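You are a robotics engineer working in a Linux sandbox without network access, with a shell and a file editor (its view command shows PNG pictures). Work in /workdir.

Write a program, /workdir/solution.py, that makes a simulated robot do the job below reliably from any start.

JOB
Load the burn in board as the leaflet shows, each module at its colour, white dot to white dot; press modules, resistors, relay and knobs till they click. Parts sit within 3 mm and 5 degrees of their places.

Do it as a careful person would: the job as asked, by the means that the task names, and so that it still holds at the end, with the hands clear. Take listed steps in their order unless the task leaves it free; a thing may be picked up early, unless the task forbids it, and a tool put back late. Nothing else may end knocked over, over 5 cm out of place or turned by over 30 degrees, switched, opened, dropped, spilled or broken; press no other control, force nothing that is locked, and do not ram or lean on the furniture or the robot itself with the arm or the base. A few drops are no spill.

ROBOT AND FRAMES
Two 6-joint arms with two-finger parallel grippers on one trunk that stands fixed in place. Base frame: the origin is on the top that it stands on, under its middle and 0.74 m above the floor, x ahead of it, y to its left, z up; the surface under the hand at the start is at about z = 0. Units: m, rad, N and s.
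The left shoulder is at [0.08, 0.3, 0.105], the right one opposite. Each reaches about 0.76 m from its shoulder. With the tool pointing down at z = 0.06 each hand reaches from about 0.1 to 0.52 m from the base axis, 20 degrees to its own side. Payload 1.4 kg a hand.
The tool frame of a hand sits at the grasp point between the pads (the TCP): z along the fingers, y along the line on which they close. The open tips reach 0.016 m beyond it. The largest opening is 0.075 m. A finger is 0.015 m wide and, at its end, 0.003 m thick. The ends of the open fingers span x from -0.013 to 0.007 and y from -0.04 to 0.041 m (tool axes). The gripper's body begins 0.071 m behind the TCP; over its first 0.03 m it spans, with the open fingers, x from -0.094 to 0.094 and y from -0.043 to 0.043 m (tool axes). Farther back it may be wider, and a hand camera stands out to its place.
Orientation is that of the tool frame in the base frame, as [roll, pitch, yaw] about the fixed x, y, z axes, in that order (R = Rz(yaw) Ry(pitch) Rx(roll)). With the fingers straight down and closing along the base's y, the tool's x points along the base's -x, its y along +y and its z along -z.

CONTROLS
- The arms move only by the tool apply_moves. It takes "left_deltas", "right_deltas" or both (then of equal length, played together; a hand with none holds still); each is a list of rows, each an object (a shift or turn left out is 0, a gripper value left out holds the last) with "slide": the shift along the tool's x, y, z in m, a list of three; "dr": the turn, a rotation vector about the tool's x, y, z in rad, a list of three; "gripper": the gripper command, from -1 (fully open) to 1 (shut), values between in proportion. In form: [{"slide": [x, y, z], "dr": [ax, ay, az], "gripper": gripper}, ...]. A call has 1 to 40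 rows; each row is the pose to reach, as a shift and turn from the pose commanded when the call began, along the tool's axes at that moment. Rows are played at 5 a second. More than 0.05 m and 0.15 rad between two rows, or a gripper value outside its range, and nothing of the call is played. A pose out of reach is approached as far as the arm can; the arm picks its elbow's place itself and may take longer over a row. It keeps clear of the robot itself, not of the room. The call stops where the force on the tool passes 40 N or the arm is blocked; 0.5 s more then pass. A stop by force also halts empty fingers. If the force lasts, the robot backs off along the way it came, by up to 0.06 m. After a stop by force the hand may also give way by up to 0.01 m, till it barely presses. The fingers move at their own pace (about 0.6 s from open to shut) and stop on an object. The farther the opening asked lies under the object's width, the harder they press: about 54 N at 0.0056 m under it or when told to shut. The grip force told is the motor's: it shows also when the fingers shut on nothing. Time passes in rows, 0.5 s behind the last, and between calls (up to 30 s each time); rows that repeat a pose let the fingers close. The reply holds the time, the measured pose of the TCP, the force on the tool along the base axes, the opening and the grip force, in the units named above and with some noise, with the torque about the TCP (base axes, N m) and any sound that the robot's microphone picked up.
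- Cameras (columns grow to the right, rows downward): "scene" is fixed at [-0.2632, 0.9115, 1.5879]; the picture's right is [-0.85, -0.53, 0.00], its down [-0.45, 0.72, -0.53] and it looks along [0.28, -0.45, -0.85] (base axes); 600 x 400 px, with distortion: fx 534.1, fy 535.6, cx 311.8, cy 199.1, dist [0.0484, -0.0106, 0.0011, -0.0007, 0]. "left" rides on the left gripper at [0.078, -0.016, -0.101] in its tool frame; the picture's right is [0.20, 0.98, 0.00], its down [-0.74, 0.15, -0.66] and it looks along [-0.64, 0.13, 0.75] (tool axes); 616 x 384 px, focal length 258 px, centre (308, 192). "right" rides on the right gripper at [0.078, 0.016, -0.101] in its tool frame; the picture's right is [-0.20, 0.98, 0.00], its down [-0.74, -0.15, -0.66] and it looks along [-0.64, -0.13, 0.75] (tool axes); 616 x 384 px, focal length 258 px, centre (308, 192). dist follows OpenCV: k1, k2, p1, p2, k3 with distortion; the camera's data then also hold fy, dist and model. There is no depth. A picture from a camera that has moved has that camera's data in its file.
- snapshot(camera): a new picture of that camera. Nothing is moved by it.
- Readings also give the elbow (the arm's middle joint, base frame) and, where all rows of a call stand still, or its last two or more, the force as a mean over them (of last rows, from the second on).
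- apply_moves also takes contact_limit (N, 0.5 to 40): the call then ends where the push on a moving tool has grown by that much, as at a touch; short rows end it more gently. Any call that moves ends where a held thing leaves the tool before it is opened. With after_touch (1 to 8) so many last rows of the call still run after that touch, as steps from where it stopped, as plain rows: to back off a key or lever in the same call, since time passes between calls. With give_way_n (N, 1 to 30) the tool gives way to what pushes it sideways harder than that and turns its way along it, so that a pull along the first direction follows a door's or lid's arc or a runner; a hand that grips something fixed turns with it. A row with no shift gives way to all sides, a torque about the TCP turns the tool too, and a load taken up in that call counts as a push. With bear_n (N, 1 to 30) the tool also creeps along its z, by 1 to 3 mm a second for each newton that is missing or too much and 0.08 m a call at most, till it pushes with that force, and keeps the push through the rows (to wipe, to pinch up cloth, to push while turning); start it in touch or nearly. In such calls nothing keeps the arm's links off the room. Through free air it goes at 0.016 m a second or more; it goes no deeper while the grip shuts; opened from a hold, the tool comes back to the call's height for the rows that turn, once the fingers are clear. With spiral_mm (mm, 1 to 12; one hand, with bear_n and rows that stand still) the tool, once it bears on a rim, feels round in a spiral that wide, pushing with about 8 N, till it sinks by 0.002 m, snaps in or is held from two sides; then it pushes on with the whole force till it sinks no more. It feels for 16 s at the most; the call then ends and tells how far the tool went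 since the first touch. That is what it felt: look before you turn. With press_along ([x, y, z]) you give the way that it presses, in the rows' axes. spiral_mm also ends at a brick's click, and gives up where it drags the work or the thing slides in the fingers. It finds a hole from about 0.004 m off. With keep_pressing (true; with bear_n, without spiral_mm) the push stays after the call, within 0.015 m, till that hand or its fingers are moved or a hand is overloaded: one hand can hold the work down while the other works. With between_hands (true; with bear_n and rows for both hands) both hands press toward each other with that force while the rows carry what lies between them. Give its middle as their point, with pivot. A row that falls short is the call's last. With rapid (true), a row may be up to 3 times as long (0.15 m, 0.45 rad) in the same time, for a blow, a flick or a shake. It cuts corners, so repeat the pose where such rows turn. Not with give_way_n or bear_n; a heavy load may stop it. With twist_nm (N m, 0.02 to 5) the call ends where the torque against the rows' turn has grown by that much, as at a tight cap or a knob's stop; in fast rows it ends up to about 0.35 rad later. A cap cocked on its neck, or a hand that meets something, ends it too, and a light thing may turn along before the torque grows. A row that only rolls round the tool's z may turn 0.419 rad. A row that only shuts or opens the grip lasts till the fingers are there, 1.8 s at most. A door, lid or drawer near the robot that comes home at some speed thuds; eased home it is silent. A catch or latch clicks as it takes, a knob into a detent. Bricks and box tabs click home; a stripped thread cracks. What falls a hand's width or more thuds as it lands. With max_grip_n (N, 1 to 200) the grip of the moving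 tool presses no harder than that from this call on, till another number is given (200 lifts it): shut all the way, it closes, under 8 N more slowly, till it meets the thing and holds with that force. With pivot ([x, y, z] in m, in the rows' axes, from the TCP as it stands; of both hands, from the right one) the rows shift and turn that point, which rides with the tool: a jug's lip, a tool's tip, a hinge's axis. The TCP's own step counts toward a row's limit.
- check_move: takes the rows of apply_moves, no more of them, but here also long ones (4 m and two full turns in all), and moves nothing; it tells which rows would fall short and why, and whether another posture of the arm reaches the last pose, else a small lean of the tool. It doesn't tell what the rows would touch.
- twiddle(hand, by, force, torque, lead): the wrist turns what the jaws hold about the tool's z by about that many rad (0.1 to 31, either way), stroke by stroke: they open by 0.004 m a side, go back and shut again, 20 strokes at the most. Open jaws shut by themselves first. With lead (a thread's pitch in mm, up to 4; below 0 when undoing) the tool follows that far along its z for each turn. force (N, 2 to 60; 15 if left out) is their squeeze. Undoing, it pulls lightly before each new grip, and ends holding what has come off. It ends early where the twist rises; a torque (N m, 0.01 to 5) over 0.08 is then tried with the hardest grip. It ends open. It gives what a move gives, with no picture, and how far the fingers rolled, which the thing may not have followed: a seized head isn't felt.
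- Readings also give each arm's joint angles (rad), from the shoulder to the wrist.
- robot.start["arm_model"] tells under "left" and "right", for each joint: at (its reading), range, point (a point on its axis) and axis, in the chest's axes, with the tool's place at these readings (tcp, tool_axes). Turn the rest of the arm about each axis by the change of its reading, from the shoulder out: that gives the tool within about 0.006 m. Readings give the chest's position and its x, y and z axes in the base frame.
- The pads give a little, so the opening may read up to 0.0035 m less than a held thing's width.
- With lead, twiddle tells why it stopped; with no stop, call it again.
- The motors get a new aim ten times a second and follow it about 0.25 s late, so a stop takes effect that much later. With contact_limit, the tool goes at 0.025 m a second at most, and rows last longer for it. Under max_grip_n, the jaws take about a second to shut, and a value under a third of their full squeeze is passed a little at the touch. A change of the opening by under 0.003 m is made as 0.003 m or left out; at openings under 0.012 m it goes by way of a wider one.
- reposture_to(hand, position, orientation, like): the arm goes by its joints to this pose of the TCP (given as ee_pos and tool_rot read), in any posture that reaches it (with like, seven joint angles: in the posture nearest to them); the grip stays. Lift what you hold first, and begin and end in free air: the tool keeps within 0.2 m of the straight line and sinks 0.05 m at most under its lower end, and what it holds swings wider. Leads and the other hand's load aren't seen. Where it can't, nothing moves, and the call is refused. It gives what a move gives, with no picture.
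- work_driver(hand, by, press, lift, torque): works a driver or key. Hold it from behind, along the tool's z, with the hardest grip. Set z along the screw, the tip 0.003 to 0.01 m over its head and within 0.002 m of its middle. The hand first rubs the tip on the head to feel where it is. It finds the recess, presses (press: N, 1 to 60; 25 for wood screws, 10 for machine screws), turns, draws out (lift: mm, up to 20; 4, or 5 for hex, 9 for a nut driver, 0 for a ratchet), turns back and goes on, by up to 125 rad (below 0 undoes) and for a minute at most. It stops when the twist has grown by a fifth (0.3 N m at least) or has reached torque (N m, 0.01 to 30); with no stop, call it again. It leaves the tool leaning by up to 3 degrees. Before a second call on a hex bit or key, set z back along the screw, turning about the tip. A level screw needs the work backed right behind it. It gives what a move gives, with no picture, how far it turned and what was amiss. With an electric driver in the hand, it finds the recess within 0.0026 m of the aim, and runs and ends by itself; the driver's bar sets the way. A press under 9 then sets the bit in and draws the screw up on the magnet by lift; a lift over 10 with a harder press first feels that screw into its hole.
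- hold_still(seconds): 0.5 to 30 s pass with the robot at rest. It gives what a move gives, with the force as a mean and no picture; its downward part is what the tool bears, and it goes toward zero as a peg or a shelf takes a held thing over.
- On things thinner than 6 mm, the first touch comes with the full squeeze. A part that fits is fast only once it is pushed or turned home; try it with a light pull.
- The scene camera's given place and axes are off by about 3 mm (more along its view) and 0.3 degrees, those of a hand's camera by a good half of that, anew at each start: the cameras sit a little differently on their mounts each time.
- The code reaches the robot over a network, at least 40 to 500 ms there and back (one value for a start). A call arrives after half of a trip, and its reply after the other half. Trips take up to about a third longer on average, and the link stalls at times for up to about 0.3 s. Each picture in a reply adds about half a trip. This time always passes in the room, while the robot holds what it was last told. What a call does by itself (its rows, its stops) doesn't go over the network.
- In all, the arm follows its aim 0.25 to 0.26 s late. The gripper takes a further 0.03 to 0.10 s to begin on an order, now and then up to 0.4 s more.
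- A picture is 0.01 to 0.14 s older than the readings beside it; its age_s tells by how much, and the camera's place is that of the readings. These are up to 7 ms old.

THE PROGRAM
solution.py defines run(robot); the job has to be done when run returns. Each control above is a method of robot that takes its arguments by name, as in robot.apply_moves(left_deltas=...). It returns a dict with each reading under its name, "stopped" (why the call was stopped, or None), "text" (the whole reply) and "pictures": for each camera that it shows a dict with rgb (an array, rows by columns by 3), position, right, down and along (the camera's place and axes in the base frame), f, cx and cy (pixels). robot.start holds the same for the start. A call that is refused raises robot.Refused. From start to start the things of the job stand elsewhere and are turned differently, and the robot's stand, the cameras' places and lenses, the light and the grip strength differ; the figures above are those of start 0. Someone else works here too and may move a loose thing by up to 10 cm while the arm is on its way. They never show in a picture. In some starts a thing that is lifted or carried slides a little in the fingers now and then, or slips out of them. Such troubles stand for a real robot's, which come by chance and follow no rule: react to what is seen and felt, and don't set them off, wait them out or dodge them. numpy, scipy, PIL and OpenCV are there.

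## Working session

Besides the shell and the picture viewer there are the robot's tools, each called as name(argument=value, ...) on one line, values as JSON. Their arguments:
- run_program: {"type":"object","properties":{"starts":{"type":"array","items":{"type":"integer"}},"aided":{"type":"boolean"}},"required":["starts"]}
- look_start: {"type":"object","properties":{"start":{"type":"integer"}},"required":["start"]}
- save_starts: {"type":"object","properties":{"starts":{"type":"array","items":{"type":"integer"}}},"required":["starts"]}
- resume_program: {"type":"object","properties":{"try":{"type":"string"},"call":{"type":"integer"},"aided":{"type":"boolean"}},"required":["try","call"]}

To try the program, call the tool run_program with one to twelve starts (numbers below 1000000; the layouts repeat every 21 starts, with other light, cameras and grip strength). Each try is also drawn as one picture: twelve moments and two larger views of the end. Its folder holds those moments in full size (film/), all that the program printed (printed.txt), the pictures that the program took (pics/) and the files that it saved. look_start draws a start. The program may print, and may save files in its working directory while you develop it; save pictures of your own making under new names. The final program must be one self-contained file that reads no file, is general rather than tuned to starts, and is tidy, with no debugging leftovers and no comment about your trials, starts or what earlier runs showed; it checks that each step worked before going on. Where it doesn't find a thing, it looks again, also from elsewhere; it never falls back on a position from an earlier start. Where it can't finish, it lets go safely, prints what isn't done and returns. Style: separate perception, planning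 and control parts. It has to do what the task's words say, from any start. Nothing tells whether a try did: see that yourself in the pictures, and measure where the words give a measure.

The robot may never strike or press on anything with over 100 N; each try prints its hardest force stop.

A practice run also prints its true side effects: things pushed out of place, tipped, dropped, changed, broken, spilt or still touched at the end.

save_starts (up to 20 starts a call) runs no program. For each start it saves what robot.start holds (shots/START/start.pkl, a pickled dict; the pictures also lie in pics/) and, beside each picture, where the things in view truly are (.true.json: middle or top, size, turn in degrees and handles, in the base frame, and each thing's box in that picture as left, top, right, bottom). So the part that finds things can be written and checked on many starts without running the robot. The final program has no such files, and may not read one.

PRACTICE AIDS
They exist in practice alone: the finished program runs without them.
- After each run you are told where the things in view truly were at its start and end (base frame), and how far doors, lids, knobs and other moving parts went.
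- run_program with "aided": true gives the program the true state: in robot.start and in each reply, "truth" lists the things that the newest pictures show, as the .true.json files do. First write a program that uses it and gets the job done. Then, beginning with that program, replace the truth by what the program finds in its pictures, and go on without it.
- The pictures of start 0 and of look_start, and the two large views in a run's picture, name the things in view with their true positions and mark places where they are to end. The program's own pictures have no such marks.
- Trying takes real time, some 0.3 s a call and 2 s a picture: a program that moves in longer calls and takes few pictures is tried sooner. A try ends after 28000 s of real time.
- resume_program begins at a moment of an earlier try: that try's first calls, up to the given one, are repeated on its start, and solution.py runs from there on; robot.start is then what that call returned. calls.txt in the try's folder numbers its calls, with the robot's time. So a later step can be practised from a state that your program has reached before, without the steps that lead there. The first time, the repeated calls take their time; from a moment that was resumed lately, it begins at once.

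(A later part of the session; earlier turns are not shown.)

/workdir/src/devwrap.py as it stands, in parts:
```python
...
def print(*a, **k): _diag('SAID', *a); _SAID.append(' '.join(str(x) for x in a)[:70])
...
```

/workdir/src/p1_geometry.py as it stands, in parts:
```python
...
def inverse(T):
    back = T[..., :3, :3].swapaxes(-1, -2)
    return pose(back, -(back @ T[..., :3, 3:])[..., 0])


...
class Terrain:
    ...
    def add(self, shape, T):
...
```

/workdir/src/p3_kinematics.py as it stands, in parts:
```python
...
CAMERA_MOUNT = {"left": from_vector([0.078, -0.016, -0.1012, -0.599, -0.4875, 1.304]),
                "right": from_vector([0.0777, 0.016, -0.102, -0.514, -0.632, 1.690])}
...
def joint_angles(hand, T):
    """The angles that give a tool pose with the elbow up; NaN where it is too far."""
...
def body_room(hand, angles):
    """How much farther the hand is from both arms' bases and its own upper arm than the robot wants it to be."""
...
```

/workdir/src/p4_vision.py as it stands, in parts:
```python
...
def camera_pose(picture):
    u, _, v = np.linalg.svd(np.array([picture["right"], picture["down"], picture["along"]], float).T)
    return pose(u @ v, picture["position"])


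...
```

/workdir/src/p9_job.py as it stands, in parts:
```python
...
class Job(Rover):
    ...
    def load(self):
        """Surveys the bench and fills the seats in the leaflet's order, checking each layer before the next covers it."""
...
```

View /workdir/tmp/a.png

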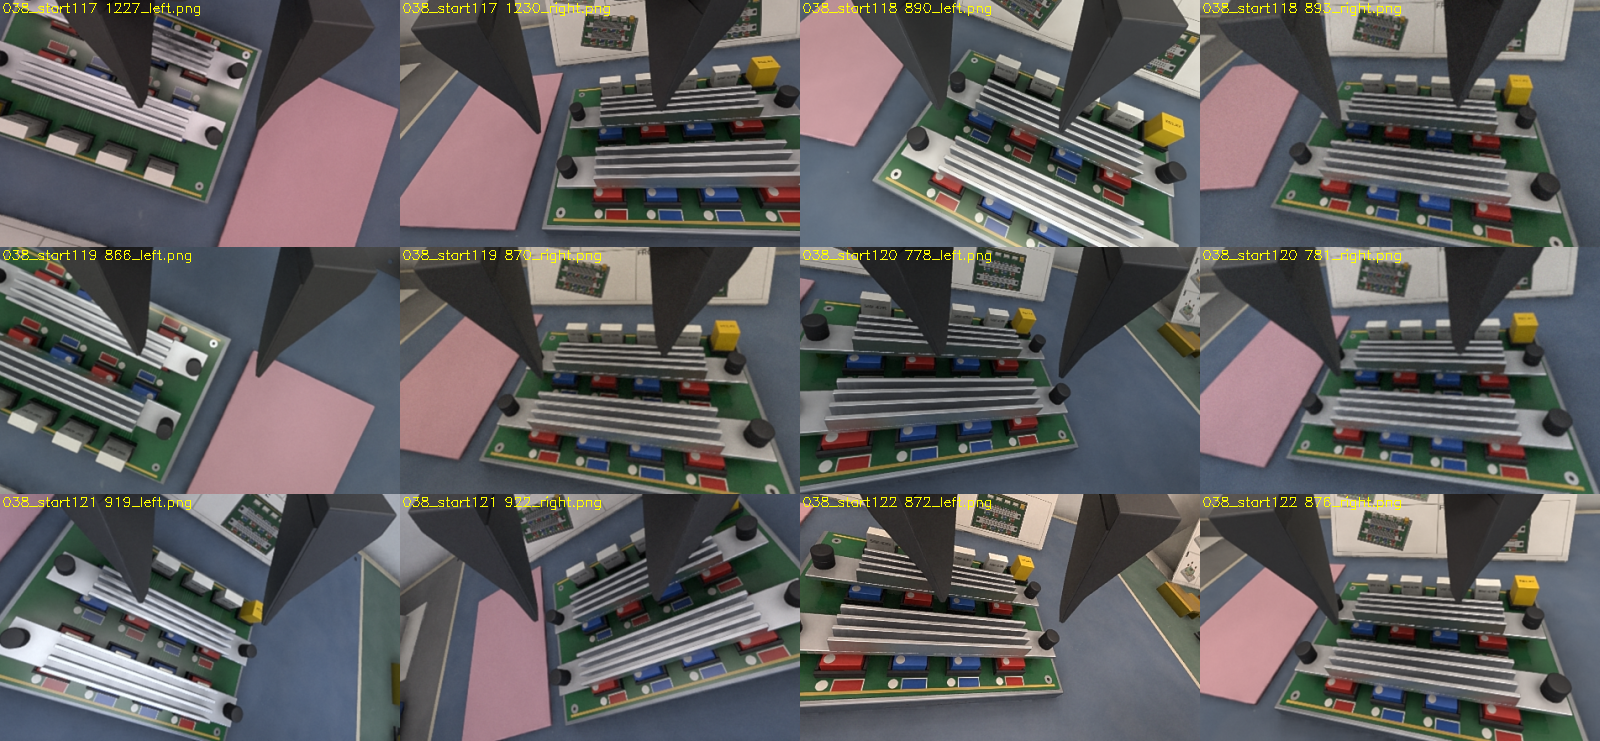

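```bash
cd /workdir && sed -n 1,110p src/p3_kinematics.py && sed -n 1,110p src/p6_paths.py
```

```text
# ======================================================================================
# Kinematics
# ======================================================================================

JOINT_LOW = np.array([-2.5, -1.53, 0.035, -1.535, -1.535, -2.059])
JOINT_HIGH = np.array([2.5, 2.059, 3.054, 1.535, 1.535, 2.059])
SHOULDER, UPPER_ARM, FOREARM, WRIST = 0.02, 0.264, (0.245, 0.06), 0.074
LINKS = [((0, 0, 0), 2, 0.0), ((SHOULDER, 0, 0), 1, 0.0), ((0, 0, UPPER_ARM), 1, -np.pi / 2),
         ((FOREARM[0], 0, FOREARM[1]), 1, -np.pi / 2), ((0, 0, -WRIST), 0, 0.0), ((0, 0, 0), 2, 0.0)]
DOWN = np.diag([-1.0, 1, -1, 1])
WRIST_TO_TOOL = shift(-0.044, 0, -0.1663) @ DOWN
ARM_BASE = {hand: np.array([0.06, 0.3 * SIDE[hand], 0.105]) for hand in HANDS}
CAMERA_MOUNT = {"left": from_vector([0.078, -0.016, -0.1012, -0.599, -0.4875, 1.304]),
                "right": from_vector([0.0777, 0.016, -0.102, -0.514, -0.632, 1.690])}


def chain(hand, angles):
    """The tool's pose, a point on each joint's axis and the axes, for one set of angles or a stack."""
    T, points, axes = pose(None, ARM_BASE[hand]), [], []
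    for k, (offset, axis, zero) in enumerate(LINKS):
        T = T @ pose(None, offset) @ turn(axis, angles[..., k] + zero)
        points.append(T[..., :3, 3])
        axes.append(T[..., :3, axis])
    return T @ WRIST_TO_TOOL, np.stack(points, -2), np.stack(axes, -2)


def joint_angles(hand, T):
    """The angles that give a tool pose with the elbow up; NaN where it is too far."""
    wrist = T @ inverse(WRIST_TO_TOOL)
    centre = wrist[..., :3, 3] - ARM_BASE[hand]
    pan = heading(centre)
    M = turn(2, -pan) @ wrist
    pitch = np.arctan2(M[..., 0, 2], M[..., 2, 2])
    out = np.hypot(centre[..., 0], centre[..., 1]) - SHOULDER + WRIST * np.sin(pitch)
    high = centre[..., 2] + WRIST * np.cos(pitch)
    forearm = np.hypot(*FOREARM)
    cosine = (out ** 2 + high ** 2 - UPPER_ARM ** 2 - forearm ** 2) / (2 * UPPER_ARM * forearm)
    bend = np.arccos(np.where(np.abs(cosine) < 0.99, cosine, np.nan))
    lift = np.arctan2(out, high) - np.arctan2(forearm * np.sin(bend), UPPER_ARM + forearm * cosine)
    elbow = bend + np.arctan2(FOREARM[1], FOREARM[0])
    return np.stack([pan, lift, elbow, pitch - lift - elbow + np.pi, np.arcsin(np.clip(-M[..., 1, 2], -1, 1)),
                     np.arctan2(M[..., 1, 0], M[..., 1, 1])], axis=-1)


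def joint_room(angles):
    """How far the angles are from the nearest limit; an outstretched elbow counts as one."""
    room = np.minimum(angles - JOINT_LOW, JOINT_HIGH - angles).min(-1)
    return np.nan_to_num(np.minimum(room, (angles[..., 2] - 0.5) / 4), nan=-1)


def body_room(hand, angles):
    """How much farther the hand is from both arms' bases and its own upper arm than the robot wants it to be."""
    tool, joints, _ = chain(hand, angles)
    points = apply(tool, np.array([CAMERA_MOUNT[hand][:3, 3], (-0.03, 0, -0.05), (-0.044, 0, -0.13), (0, 0, 0)]))
    base, inward, rooms = ARM_BASE[hand], ramp(-SIDE[hand] * angles[..., :1], 0.6, 1.0), []
    for a, b, wanted in ((base * (1, 1, 0), base, mm(96, 120, 105, 0) + 20 * MM * inward),
                         (base * (1, -1, 0), base * (1, -1, 1), 150 * MM),
                         (joints[..., 1:2, :], joints[..., 2:3, :], mm(75, 112, 92, 0))):
        share = np.clip(((points - a) * (b - a)).sum(-1) / np.square(b - a).sum(-1), 0, 1)
        rooms.append((np.linalg.norm(points - a - share[..., None] * (b - a), axis=-1) - wanted).min(-1))
    return np.nan_to_num(np.min(rooms, axis=0), nan=-1)


def point_jacobian(hand, angles, point):
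    """How a point that rides with the tool moves for each joint, one row a joint."""
    _, points, axes = chain(hand, angles)
    return np.cross(axes, point[..., None, :] - points)


def weight_torques(hand, angles):
    """Roughly the torque that the arm's own weight puts on each joint."""
    tool, points, axes = chain(hand, angles)
    upper, fore, wrist = ((points[..., k, :] + points[..., k + 1, :]) / 2 for k in (1, 2, 3))
    gripper = (tool @ (-0.04, 0, -0.09, 1))[..., :3]
    masses = [(1.2, upper, 1), (1.0, fore, 2), (0.45, wrist, 3), (0.4, points[..., 4, :], 4), (0.7, gripper, 5)]
    return sum(-9.81 * mass * np.cross(axes, centre[..., None, :] - points)[..., 2] * (np.arange(6) <= last)
               for mass, centre, last in masses)


def arm_shape(hand, angles, with_hand=True):
    """Rough solids round an arm's links."""
    tool, points, axes = chain(hand, angles)
    shape = Shape()
    for a, b in zip(points[1:3], points[2:4]):
        along = unit(b - a)
        frame = 0.042 * np.array([along, axes[1], np.cross(along, axes[1])])
        shape.solid([(b if u > 0 else a) + (u, v, w) @ frame for u, v, w in itertools.product((-1, 1), repeat=3)])
    if with_hand:
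        shape.solid(apply(tool, mm(*itertools.product((-100, 105), (-65, 65), (-270, 18)))))
    return shape


class Calibration:
    """How an arm truly stands for given readings.

    The rows of terms are: each joint's zero error, its give per N m, its backlash, and small moves of
    the arm's base and of its flange. sense tells which way each joint last turned, from -1 to 1.
    """

    USUAL = np.array([[0] * 6, [0, 1, 2, 10, 10, 0], [-2.5, -1, -1, -1, -2, -1], [0] * 6, [0] * 6]) * 1e-3
    SPREAD = np.array([[30, 30, 30, 50, 50, 50], [1, 1, 2, 6, 6, 1], [1.5] * 6, [1, 1, 1, 2, 2, 2],
                       [0.5, 0.5, 0.5, 3, 3, 3]]) * 1e-3

    def __init__(self, hand):
        self.hand = hand
        self.terms = self.USUAL.copy()
        self.shunned = []



# ======================================================================================
# Planning: clearance, routes and places to look from
# ======================================================================================

@lru_cache(maxsize=None)
def hand_points(hand, opening_mm):
    """Points on the fingers' ends, and points on the rest of the hand with its camera."""
    tip_a, root_a, base_a, tip_b, root_b, base_b, body = hand_shape(opening_mm).hulls
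    camera = apply(CAMERA_MOUNT[hand], mm(*itertools.product((-21, 21), (-21, 21), (-23, 2))))
    ends = np.vstack([surface_points(tip, 4 * MM) for tip in (tip_a, tip_b)])
    rest = [surface_points(solid, 13 * MM) for solid in (root_a, base_a, root_b, base_b, body, camera)]
    return ends, np.vstack(rest)


# Room to keep, in mm: beside and above the fingers' ends, then beside and above the rest of the hand.
GRAZING, TIGHT, ROOMY, FREE = (0, 0.3, 2, 0), (2, 1, 6, 3), (6, 4, 12, 8), (16, 15, 20, 18)
# The room that a route keeps from some distance after its start and before its end; the second will do at a pinch.
ROUTE_ROOMS = (((0.006, TIGHT), (0.018, ROOMY), (0.04, FREE)), ((0.02, TIGHT), (0.06, ROOMY)))
LOWEST_FLIGHT = 38 * MM


@dataclass
class Outfit:
    """What an arm moves about: its hand at an opening and the points, in the tool's frame, of what it holds."""
    calibration: Calibration
    opening: float = WIDEST
    load: np.ndarray = field(default_factory=lambda: np.zeros((0, 3)))

    def clears(self, terrain, angles, room, tools=None):
        """For a stack of joint angles: whether they are allowed and leave this room."""
        hand = self.calibration.hand
        good = (joint_room(angles) > 0.01) & (body_room(hand, angles) > 0)
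        tools = self.calibration.tool(angles) if tools is None else tools
        ends, rest = hand_points(hand, round(self.opening / MM))
        joints = chain(hand, angles)[1]
        wrist = np.stack([joints[:, 3], joints[:, 4], (joints[:, 2] + joints[:, 3] * 2) / 3,
                          (joints[:, 2] * 2 + joints[:, 3]) / 3, (tools @ (-0.044, 0, -0.12, 1))[:, :3]], axis=1)
        good[good] = terrain.clears(wrist[good], 44, 40)
        good[good] = terrain.clears(apply(tools[good], np.vstack([ends, self.load])), *room[:2])
        good[good] = terrain.clears(apply(tools[good], rest), *room[2:])
        return good


def effort(angles):
    """A measure of how long a change of the joint angles takes."""
    return np.linalg.norm(angles * (1.3, 1.3, 1.0, 0.7, 0.7, 0.6), axis=-1)


def joint_line(a, b, step=0.02):
    return np.linspace(a, b, int(effort(b - a) / step) + 2)


def tool_line(calibration, start, end, step=2 * MM):
    """Joint angles along the straight way between two tool poses."""
    distance, angle = gap(start, end)
    return calibration.angles(between(start, end, np.linspace(0, 1, int(max(distance, angle * 0.15) / step) + 2)))


def raised(calibration, angles):
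    """Poses above the given one, some drawn in as well, each tipped no more than the wrist needs."""
    tool = calibration.tool(angles)
    frame = pose(turn(2, angles[0])[:3, :3], tool[:3, 3])
    options = [angles]
    for lift, back in [(0.02, 0), (0.04, 0), (0.07, 0), (0.11, 0), (0.16, 0), (0.05, 0.06), (0.1, 0.12), (0.15, 0.2)]:
        tips = np.array([0, 8, -8, 16, -16, 24, 32, 45]) * DEG
        solved = calibration.angles(frame @ shift(-back, 0, lift) @ turn(1, -tips) @ inverse(frame) @ tool)
        options += list(solved[joint_room(solved) > 0.03][:1])
    return options


def plan_route(terrain, outfit, start, goal):
    """A short clear way between two sets of joint angles, closely spaced, or None."""
    calibration, corners = outfit.calibration, mm((0, -40, 15), (0, 40, 15), (-94, 0, -60), (94, 0, -90))
    ends = [apply(calibration.tool(a), corners) for a in (start, goal)]
    lowest = np.vstack([mm((0, 0, 15)), outfit.load])

    def is_clear(a, b, rooms):
        line = joint_line(a, b)
        tools = calibration.tool(line)
        away = np.minimum(*(np.linalg.norm(apply(tools, corners) - end, axis=2).max(1) for end in ends))
        zone = np.searchsorted([distance for distance, _ in rooms], away) - 1
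        return ((apply(tools[away > 0.06], lowest)[..., 2] > LOWEST_FLIGHT).all()
                and all(outfit.clears(terrain, line[zone == k], room, tools[zone == k]).all() for k, (_, room) in enumerate(rooms)))

    def price(route):
        return effort(np.diff(route, axis=0)).sum() + calibration.dislike(np.linspace(route[1:-2], route[2:-1], 12)).mean() * 10

    if not np.isfinite(goal).all():
        return None
    for rooms in ROUTE_ROOMS:
        firsts = [a for a in raised(calibration, start) if is_clear(start, a, rooms)]
        lasts = [b for b in raised(calibration, goal) if is_clear(b, goal, rooms)]
        routes = [np.array([start, a, b, goal]) for a in firsts for b in lasts]
        routes += [np.array([start, a, np.r_[(a[0] + b[0]) / 2, via, 0, (a[5] + b[5]) / 2], b, goal])
                   for a in firsts[::2] for b in lasts[::2] for via in ((0.1, 1.2, 1.2), (-0.4, 1.8, 1.2))]
        for route in sorted(routes, key=price):
            if all(is_clear(a, b, rooms) for a, b in zip(route[1:-2], route[2:-1])):
                return np.vstack([joint_line(a, b) for a, b in zip(route, route[1:])])
    return None


def plan_detour(terrain, outfit, start, goal, stations):
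    """A clear way that passes one of these postures, or None."""
    stations = stations[outfit.clears(terrain, stations, FREE)]
    for via in stations[np.argsort(effort(stations - start) + 0.5 * effort(stations - goal))[:60:5]]:
        first = plan_route(terrain, outfit, start, via)
        second = None if first is None else plan_route(terrain, outfit, via, goal)
        if second is not None:
```

```bash
cd /workdir && sed -n 120,185p src/p7_grips.py && sed -n 300,345p src/p7_grips.py && sed -n 455,500p src/p9_job.py && sed -n 595,650p src/p9_job.py
```

```text
        self.source, self.places, self.prices = source, goals, self.first_prices(goals, pressing=to_seat)
        self.at_goal, self.at_seat = np.arange(len(goals)), np.arange(len(goals) * to_seat)
        self.at_source = self.add_places(source @ turn(2, heading(source[2])) @ kind.same_use if kind is KNOB else source[None])
        self.leaning = self.tipped = np.zeros(0, int)
        self.gaps, self.skews = {}, {}

    def add_places(self, places):
        """Adds places to the table and gives their numbers."""
        self.places = np.concatenate([self.places, places])
        self.prices = np.concatenate([self.prices, self.first_prices(places)])
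        return np.arange(len(self.places) - len(places), len(self.places))

    def first_prices(self, places, pressing=False):
        """Prices by posture alone, for each place, arm, direction and depth."""
        grips, prices, cleared = self.grips, [], {}
        floor = self.kind.entry if pressing and self.kind not in (SINK, KNOB) else 0.0
        for T in places:
            key = tuple(T[2, :3].round(3))
            if key not in cleared:
                cleared[key] = grips.off_the_floor(T, floor) & np.isfinite(grips.costs)
            prices.append(np.where(cleared[key], 0, np.inf))
        prices = np.array(prices, np.float32).reshape(-1, 1, *grips.costs.shape).repeat(2, axis=1)
        place, direction = np.nonzero(np.isfinite(prices[:, 0]).any(-1))
        tools = places[place] @ grips.poses[direction, len(DEPTHS) // 2]
        tilt = np.arccos(np.clip(-tools[:, 2, 2], -1, 1)) / DEG
        tilt_price = np.where(tilt < 42, np.square(tilt / 37) + 3 * ramp(tilt, 20, 42), np.inf) if pressing else np.square(tilt / 100)
        above = shift(z=self.kind.entry + SEAT_HOVER if pressing else HOVER) @ tools
        for k, arm in enumerate(self.arms):
            angles = arm.calibration.angles(tools)
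            room = np.minimum(joint_room(angles), joint_room(arm.calibration.angles(above)) + 0.02)
            clearance = body_room(arm.hand, angles)
            price = tilt_price + 0.4 * ramp(room, 0.2, 0.03) + ramp(clearance, 30 * MM, 0) + 0.8 * arm.calibration.dislike(angles)
            price += 0.02 * np.nan_to_num(np.abs(angles[:, 5])) + 0.15 * ramp(np.nan_to_num(effort(angles - arm.angles)), 0.2, 0.5)
            prices[place, k, direction] += np.where((room > 0.035) & (clearance > MM), price, np.inf)[:, None]
        return prices

    def add_spots(self):
        """Adds poses at the free spots: as the part lies, as it is wanted and, if it has to be stood up, leaning."""
        face, wanted = (same_side_up(self.places[places[0]])[0] for places in (self.at_source, self.at_goal))
        tipping = len(self.at_seat) and face[2, :3] @ wanted[2, :3] == 0
        faces = [face, wanted, leaning(wanted, face[2, :3])] if tipping else [face]
        added = [self.add_places(row) for row in spare_places(self.terrains[None], self.kind, np.array(faces))]
        if tipping:
            self.tipped, self.leaning = added[1:]

    def add_skews(self):
        """Adds grips that come a little askew at the source and turn the part their way as they close."""
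        sources, closing = self.places[self.at_source], self.grips.poses[:, 0, :3, 1]
        up = same_side_up(sources[0])[0, 2, :3]
        rolls = [0 * up] + [side * 12 * DEG * axis for axis in np.eye(3) if axis @ up == 0 for side in (-1, 1)]
        for yaw, roll in itertools.product((0,) if self.kind is KNOB else np.arange(-28, 29, 14) * DEG, rolls):
            skew = yaw * up + roll
            if skew.any():
                added = self.add_places(sources @ from_vector(np.r_[0, 0, 0, skew]))
                self.prices[added] += np.where(np.abs(closing @ skew) < 0.01, 3 * np.linalg.norm(skew), np.inf)[:, None]
                self.at_source = np.r_[self.at_source, added]
                self.skews.update({place: skew for place in added})

    def check(self, place, k, direction):
        """Adds the price of tight room and a blocked view to all depths of a grip; gives whether that was done before."""
        if (place, k, direction) in self.gaps:
            return True
        arm, width = self.arms[k], self.grips.widths[direction]
        tools = self.places[place] @ self.grips.poses[direction]
        angles = arm.calibration.angles(tools)
        extra, gaps = np.full(len(DEPTHS), np.inf), np.zeros(len(DEPTHS))
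    return ramp(reach, 0.05, 0.22) * ramp(reach, 0.72, 0.45) - (ground.height(around) > MAT_TOP + MM).mean(1)


def plan_stroke(arms, terrains, part):
    """The stroke that slides a part on the bench along a clear lane to the handiest place, or None."""
    ground, middle, extent = terrains[None], part.pose[:3, 3], np.abs(part.pose[2, :3]) @ part.kind.half
    if middle[2] - extent > MAT_TOP + 4 * MM:
        return None
    ways = np.c_[circle(0, 0, STROKE_LENGTH, 24), np.zeros(24)]
    lanes = apply(part.pose, 0.85 * part_points(part.kind)) + np.linspace(0 * ways, ways, 8, axis=1)[:, :, None]
    gains = handiness(ground, middle + ways) - handiness(ground, middle[None])
    gains[(ground.height(lanes) > max(middle[2] - extent, 0) + 2 * MM).any((1, 2))] = 0
    tools, tilts = fingertip_poses((0, 0, 0), np.arange(0, 50, 7), 15)
    ends = apply(tools, hand_points("left", 0)[0])
    tools[:, :3, 3] -= ends[np.arange(len(ends)), ends[..., 2].argmin(1)]
    for way in ways[np.argsort(-gains)[:np.sum(gains > 0.15)]]:
        point = middle + extent * UP + unit(way) * 0.3 * np.sort(part.kind.half)[int(extent < part.kind.half.min() + MM)]
        course = pose(None, point + np.array([0 * UP, HOVER * UP, way / 2, way, way + HOVER * UP]))[:, None] @ tools
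        prices = []
        for hand in HANDS:
            calibration = arms[hand].calibration
            angles = calibration.angles(course.reshape(-1, 4, 4))
            good = Outfit(calibration, PEEP).clears(terrains[hand], angles, TIGHT) & (joint_room(angles) > 0.035)
            price = 0.4 * ramp(joint_room(angles), 0.2, 0.03) + 2 * ramp(body_room(hand, angles), 35 * MM, 0) + calibration.dislike(angles)
            prices.append(np.where(good, price, np.inf).reshape(len(course), -1).max(0) + tilts / 2)
        k, best = np.unravel_index(np.argmin(prices), np.shape(prices))
        if np.isfinite(prices[k][best]):
            return Stroke(HANDS[k], course[0, best], point, way)
    return None

    def carry(self, arm, part, transfer, height):
        """Carries the held part to this height above its target."""
        self.approach(arm, transfer.target @ transfer.grip, height, self.terrains(part)[arm.hand],
                      load=apply(inverse(transfer.grip), part_points(part.kind)))

    def has_room(self, arm, part, tool):
        """Whether the hand, with the part in it, can take this pose."""
        outfit = Outfit(arm.calibration, arm.opening + 2 * RELEASE_GAP)
        return outfit.clears(self.terrains(part)[arm.hand], arm.calibration.angles(tool[None]), GRAZING, tool[None])[0]

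    def set_down(self, arm, part, transfer):
        """Leaves the held part at a free spot."""
        self.carry(arm, part, transfer, HOVER)
        view, held = self.look(arm), inverse(transfer.grip)
        fit = fit_held(view, part.kind, held)
        held = view.mount @ fit.pose if is_traced(fit) else held
        part.pose, goal = view.tool @ held, transfer.target @ inverse(held)
        if self.notice_newcomers(view, transfer.target[:3, 3]):
            raise Trouble(f"something lies where the {part.kind.name} was to be set down")
        if not self.has_room(arm, part, goal):
            goal = transfer.target @ transfer.grip
        points = part_points(part.kind)
        lowest = min(apply(goal @ held, points)[:, 2].min(), apply(goal, hand_points(arm.hand, 20)[0])[:, 2].min() - 1.5 * MM)
        goal = shift(z=apply(transfer.target, points)[:, 2].min() - lowest - MM) @ goal
        arm.glide(goal, 0.15)
        arm.set_fingers(min(transfer.width + 12 * MM, WIDEST))
        part.pose, self.holding = laid_down(self.scene, part.kind, levelled(arm.tool @ held)), None
        arm.rise(HOVER)

    def watch_seated(self, view, board, in_front):
        """Breaks off if a seated part has come loose; one picture's word for that is taken once for each part."""
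        for part in self.scene.parts:
            if part.seated and part not in self.suspects and is_missing(self.scene, view, part, board, in_front):
                self.suspects.add(part)
                self.suspicious = True
        if self.needs_inspection():
            raise Trouble("something may have come loose on the board")

    def sight(self, arm, part, held):
        """The held part's pose in the tool's frame and the board's pose, as one picture shows them."""
        for _ in range(3):
            view = self.look(arm)
            fit = fit_held(view, part.kind, held)
            in_front = moved_planes(part.kind.shape.planes, fit.pose)
            board = fit_loaded_board(self.scene, view, in_front)
            return False
        goal, clicks = view.camera @ board.pose @ inverse(self.scene.board) @ tool, arm.clicks
        arm.glide(shift(z=raised + 3 * MM) @ goal, 0.2)
        arm.settle(shift(z=raised + 3 * MM) @ goal, mm((0, 0, 14)), MM)
        arm.glide(goal, 0.08)
        arm.press(top, arm.command, TAP_FORCE)
        arm.rise(HOVER)
        return arm.clicks > clicks

    def put_aside(self, arm, part, transfer, like):
        """Sets the held part down at the nearest free spot, the same way up as in the pose like."""
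        terrains = self.terrains(part)
        places = spare_places(terrains[None], part.kind, same_side_up(like))[0]
        tools = places @ transfer.grip
        angles = arm.calibration.angles(tools)
        good = Outfit(arm.calibration, transfer.width + 12 * MM).clears(terrains[arm.hand], angles, TIGHT, tools)
        good &= joint_room(arm.calibration.angles(shift(z=HOVER) @ tools)) > 0.03
        prices = effort(angles[good] - arm.angles) + 3 * arm.calibration.dislike(angles[good])
        self.set_down(arm, part, replace(transfer, target=places[good][prices.argmin()] if good.any() else transfer.source))

    def recover(self):
        """Gets the hands free and clear again after a step has gone wrong."""
        if self.aim is not None:
            arm, angles = self.aim
            arm.calibration.shunned.append(angles)
        self.aim = None
        if self.holding:
            arm, part, transfer = self.holding
            if arm.opening < transfer.width - 7 * MM:
                self.holding = None
                self.forget(part, arm.tool[:3, 3])
        for hand in HANDS:
            self.get_clear(self.arms[hand])
        if self.holding:
            self.put_aside(arm, part, transfer, transfer.source)
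        self.find_lost()

    def attempt(self, name, step, *arguments):
        """Takes a step, after making good what the last one left undone; gives how many troubles it counts for."""
        try:
            if self.upset:
                self.recover()
            self.upset, self.aim = False, None
            step(*arguments)
            return 0
        except SETBACKS as trouble:
            print(f"{name}: {trouble}")
            self.upset = True
            return 3 if isinstance(trouble, Stuck) else 1

    def fill(self, seats):
        """Works on the first empty one of these seats, until each has its part or too much has gone wrong with it."""
        patience = dict.fromkeys(seats, MOST_STEPS)
        while empty := [seat for seat in seats if seat.part is None and patience[seat] > 0]:
            patience[empty[0]] -= 1 + 1.5 * self.attempt(empty[0].name, self.advance, empty[0])
```

```bash
cd /workdir && cat tmp/hit.py | head -60; ls; ls -d */038_start118 2>/dev/null; d=$(ls -d */038_start118); ls $d; sed -n 278,290p $d/calls.txt | cut -c1-400; ls $d/pics | head -5; cat $d/pics/$(ls $d/pics | grep json | sed -n 5p) | head -40
```

```text
from near import *
from S import *
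import json
def ang(run,n,h):
    d=json.load(open(f'/workdir/runs/{run}/pics/{n}_{h}.json'))
    T=camera_pose({k:np.array(v) if isinstance(v,list) else v for k,v in d.items()})@inverse(CAMERA_MOUNT[h])
    return joint_angles(h,T),T
for n in ('207','279','284'):
  a,T=ang('038_start118',n,'left')
  for dz in (0,-.032):
    U=shift(z=dz)@T;b=joint_angles('left',U);tool,J,_=chain('left',b)
    print(n,dz,'q',b,'tcp',U[:3,3],'z',U[:3,2],'x',U[:3,0],'body %.0f'%(body_room('left',b)*1e3))
    print('   joints',J[1:].round(3).tolist())
    P=apply(tool, np.array([CAMERA_MOUNT['left'][:3, 3], (-0.03, 0, -0.05), (-0.044, 0, -0.13), (0, 0, 0)]));print('   pts',P.round(3).tolist())
    ends,rest=hand_points('left',28);W=apply(U,rest);r=np.linalg.norm(W[:,:2]-(0.06,0.3),axis=1);m=np.linalg.norm(W[:,:2]-(0.015,0),axis=1)
    print('   nearest to base axis',r.min().round(3),W[r.argmin()],rest[r.argmin()],'mast',m.min().round(3),'lowest',W[:,2].min().round(3),W[W[:,2].argmin()])
fin.sh
final_v1.py
final_v2.py
final_v3.py
final_v4.py
final_v5.py
mk.sh
pics
runs
shots
solution.py
src
src_bak1
src_bak10
src_bak11
src_bak2
src_bak3
src_bak4
src_bak5
src_bak6
src_bak7
src_bak8
src_bak9
start0
tmp
runs/038_start118
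calls.txt
film
film.png
pics
printed.txt
solution.py
278 786.4 s apply_moves
279 787.7 s apply_moves
280 789.4 s apply_moves
281 791.4 s apply_moves
282 796.4 s apply_moves
283 796.7 s snapshot
284 799.2 s apply_moves
285 800.6 s apply_moves
286 801.9 s apply_moves
287 803.2 s apply_moves
288 804.5 s apply_moves
289 805.7 s apply_moves
290 807.1 s apply_moves
000_left.json
000_left.png
000_right.json
000_right.png
000_scene.json
{"position": [0.264, 0.0565, 0.2753], "right": [0.3977, -0.9161, -0.0522], "down": [-0.9173, -0.3959, -0.0425], "along": [0.0182, 0.0648, -0.9977], "f": 258.4, "cx": 308.0, "cy": 192.0, "age_s": 0.019}
```

```bash
cd /workdir && cat > tmp/cams.py <<'E'
from near import *
from S import *
import json,glob,os
rows=[]
for f in glob.glob('/workdir/runs/0[23]*_start*/pics/*_left.json')+glob.glob('/workdir/runs/0[23]*_start*/pics/*_right.json'):
    h='left' if f.endswith('left.json') else 'right'
    d=json.load(open(f))
    p=d['position']
    if p[2]<0.13 and p[0]<0.2:
        T=camera_pose({k:np.array(v) if isinstance(v,list) else v for k,v in d.items()})@inverse(CAMERA_MOUNT[h])
        a=joint_angles(h,T)
        rows.append((f.split('/')[3],os.path.basename(f),h,np.array(p),a,T,body_room(h,a)))
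print(len(rows))
seen=set()
for r in sorted(rows,key=lambda r:r[3][0]+r[3][2]):
    key=(r[0],r[2],tuple((r[3]/0.03).round()))
    if key in seen: continue
    seen.add(key)
    if len(seen)>40:break
    print(r[0],r[1],'cam',r[3].round(3),'tcp',r[5][:3,3].round(3),'q',r[4].round(2),'room %.0f'%(r[6]*1e3))
E
cd tmp && python cams.py; grep -n -i "body\|itself\|42" ../runs/038_start118/printed.txt | head
```

```text
253
026_start80 156_right.json cam [ 0.005 -0.1    0.071] tcp [ 0.13  -0.116  0.045] q [ 1.6  -0.29  2.44  1.   -0.72 -1.63] room 52
038_start122 162_right.json cam [ 0.006 -0.102  0.07 ] tcp [ 0.131 -0.118  0.044] q [ 1.6  -0.3   2.46  0.99 -0.71 -1.61] room 51
032_start101 094_right.json cam [ 0.007 -0.1    0.07 ] tcp [ 0.132 -0.116  0.043] q [ 1.59 -0.28  2.44  0.99 -0.71 -1.6 ] room 53
035_start101 197_right.json cam [ 0.007 -0.099  0.07 ] tcp [ 0.133 -0.115  0.044] q [ 1.59 -0.29  2.44  0.99 -0.72 -1.61] room 54
022_start59 164_right.json cam [ 0.008 -0.099  0.07 ] tcp [ 0.134 -0.115  0.044] q [ 1.58 -0.28  2.44  0.98 -0.72 -1.59] room 55
035_start104 342_right.json cam [ 0.017 -0.17   0.069] tcp [ 0.139 -0.13   0.058] q [ 1.61 -0.69  2.65  0.77 -0.75 -1.01] room 21
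037_start113 223_right.json cam [ 0.017 -0.098  0.069] tcp [ 0.142 -0.121  0.049] q [ 1.59 -0.33  2.47  1.   -0.78 -1.69] room 48
030_start83 331_right.json cam [ 0.018 -0.17   0.067] tcp [ 0.141 -0.131  0.056] q [ 1.6  -0.69  2.66  0.76 -0.75 -1.  ] room 20
031_start87 309_left.json cam [0.016 0.11  0.074] tcp [0.143 0.126 0.059] q [-1.61 -0.37  2.47  1.04  0.8   1.63] room 44
024_start71 231_right.json cam [ 0.017 -0.099  0.073] tcp [ 0.143 -0.122  0.053] q [ 1.59 -0.34  2.46  1.02 -0.78 -1.68] room 48
022_start64 162_right.json cam [ 0.016 -0.126  0.075] tcp [ 0.133 -0.072  0.06 ] q [ 1.56 -0.53  2.6   0.5  -0.62 -0.86] room 63
031_start92 209_right.json cam [ 0.017 -0.101  0.076] tcp [ 0.143 -0.124  0.057] q [ 1.59 -0.36  2.46  1.04 -0.78 -1.69] room 46
036_start106 146_right.json cam [ 0.018 -0.131  0.077] tcp [ 0.135 -0.078  0.062] q [ 1.54 -0.57  2.61  0.52 -0.62 -0.85] room 58
032_start104 314_right.json cam [ 0.014 -0.168  0.082] tcp [ 0.135 -0.128  0.061] q [ 1.56 -0.68  2.61  0.8  -0.66 -0.97] room 23
023_start62 464_right.json cam [ 0.02  -0.174  0.076] tcp [ 0.142 -0.135  0.055] q [ 1.52 -0.69  2.64  0.78 -0.65 -0.93] room 16
036_start108 246_left.json cam [0.018 0.12  0.079] tcp [0.143 0.137 0.052] q [-1.52 -0.42  2.49  1.01  0.71  1.52] room 38
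020_start56 688_left.json cam [0.037 0.124 0.067] tcp [0.164 0.14  0.055] q [-1.49 -0.39  2.5   0.98  0.81  1.46] room 44
024_start76 253_left.json cam [0.056 0.099 0.065] tcp [0.177 0.057 0.061] q [-1.41 -0.43  2.6   0.32  0.66  0.76] room 85
038_start118 207_left.json cam [0.057 0.095 0.066] tcp [0.178 0.052 0.063] q [-1.41 -0.42  2.58  0.31  0.66  0.75] room 89
020_start55 345_left.json cam [0.059 0.103 0.065] tcp [0.18  0.06  0.063] q [-1.4  -0.45  2.6   0.32  0.65  0.73] room 81
038_start117 446_left.json cam [0.055 0.094 0.074] tcp [0.182 0.105 0.055] q [-1.37 -0.37  2.49  0.73  0.73  1.25] room 80
037_start111 655_left.json cam [ 0.01  -0.154  0.129] tcp [ 0.114 -0.16   0.055] q [-1.47  0.8   0.97  1.31  0.28  1.22] room 0
020_start57 265_right.json cam [0.071 0.086 0.07 ] tcp [0.187 0.031 0.051] q [ 1.44  0.42  1.68  1.21 -0.76 -1.84] room 64
020_start57 391_left.json cam [ 0.081 -0.103  0.065] tcp [ 0.208 -0.088  0.056] q [-1.43  0.45  1.65  0.88  0.83  1.36] room 48
036_start110 093_left.json cam [0.07  0.105 0.077] tcp [0.197 0.118 0.063] q [-1.31 -0.38  2.47  0.76  0.76  1.17] room 79
023_start66 310_right.json cam [ 0.082 -0.122  0.067] tcp [ 0.153 -0.016  0.045] q [ 1.32 -0.3   2.54  0.17 -0.16 -0.14] room 63
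036_start108 312_right.json cam [ 0.083 -0.123  0.067] tcp [ 0.154 -0.017  0.046] q [ 1.32 -0.31  2.55  0.16 -0.17 -0.14] room 63
031_start87 361_right.json cam [ 0.083 -0.122  0.067] tcp [ 0.155 -0.016  0.045] q [ 1.32 -0.3   2.54  0.17 -0.16 -0.14] room 64
032_start102 274_right.json cam [ 0.074 -0.112  0.078] tcp [ 0.191 -0.063  0.05 ] q [ 1.25 -0.33  2.49  0.42 -0.45 -0.6 ] room 73
026_start81 250_right.json cam [ 0.074 -0.114  0.078] tcp [ 0.191 -0.066  0.05 ] q [ 1.25 -0.33  2.49  0.43 -0.45 -0.59] room 71
026_start78 156_left.json cam [0.089 0.124 0.064] tcp [0.207 0.073 0.056] q [-1.22 -0.46  2.63  0.24  0.49  0.5 ] room 62
020_start55 753_left.json cam [0.086 0.121 0.069] tcp [0.204 0.07  0.057] q [-1.2  -0.46  2.61  0.27  0.44  0.53] room 65
038_start118 279_left.json cam [0.081 0.16  0.074] tcp [0.202 0.117 0.06 ] q [-1.13 -0.67  2.68  0.43  0.44  0.53] room 26
020_start58 162_right.json cam [ 0.084 -0.139  0.072] tcp [ 0.157 -0.033  0.061] q [ 1.3  -0.47  2.62  0.17 -0.17 -0.12] room 47
032_start100 158_left.json cam [0.08  0.156 0.078] tcp [0.154 0.056 0.043] q [-1.25 -0.39  2.55  0.36  0.11  0.15] room 30
022_start60 260_right.json cam [ 0.081 -0.116  0.079] tcp [ 0.196 -0.065  0.051] q [ 1.22 -0.33  2.49  0.41 -0.42 -0.54] room 69
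032_start100 154_left.json cam [0.096 0.091 0.064] tcp [ 0.172 -0.009  0.038] q [-1.28 -0.13  2.42  0.16  0.16  0.17] room 96
038_start120 260_right.json cam [0.079 0.085 0.081] tcp [0.193 0.032 0.053] q [ 1.4   0.39  1.69  1.15 -0.7  -1.75] room 66
026_start80 301_left.json cam [0.084 0.183 0.077] tcp [0.158 0.082 0.047] q [-1.23 -0.54  2.63  0.4   0.14  0.08] room 4
026_start78 242_right.json cam [0.079 0.086 0.082] tcp [0.193 0.033 0.053] q [ 1.4   0.39  1.69  1.15 -0.69 -1.75] room 65
2:resistor 4: the left arm fell short: stopped in row 9 (left hand): the force on the tool passed its limit at 42 N (the readings are from after the stop) (hand on the robot's body); the commanded pose is now the measured one
```

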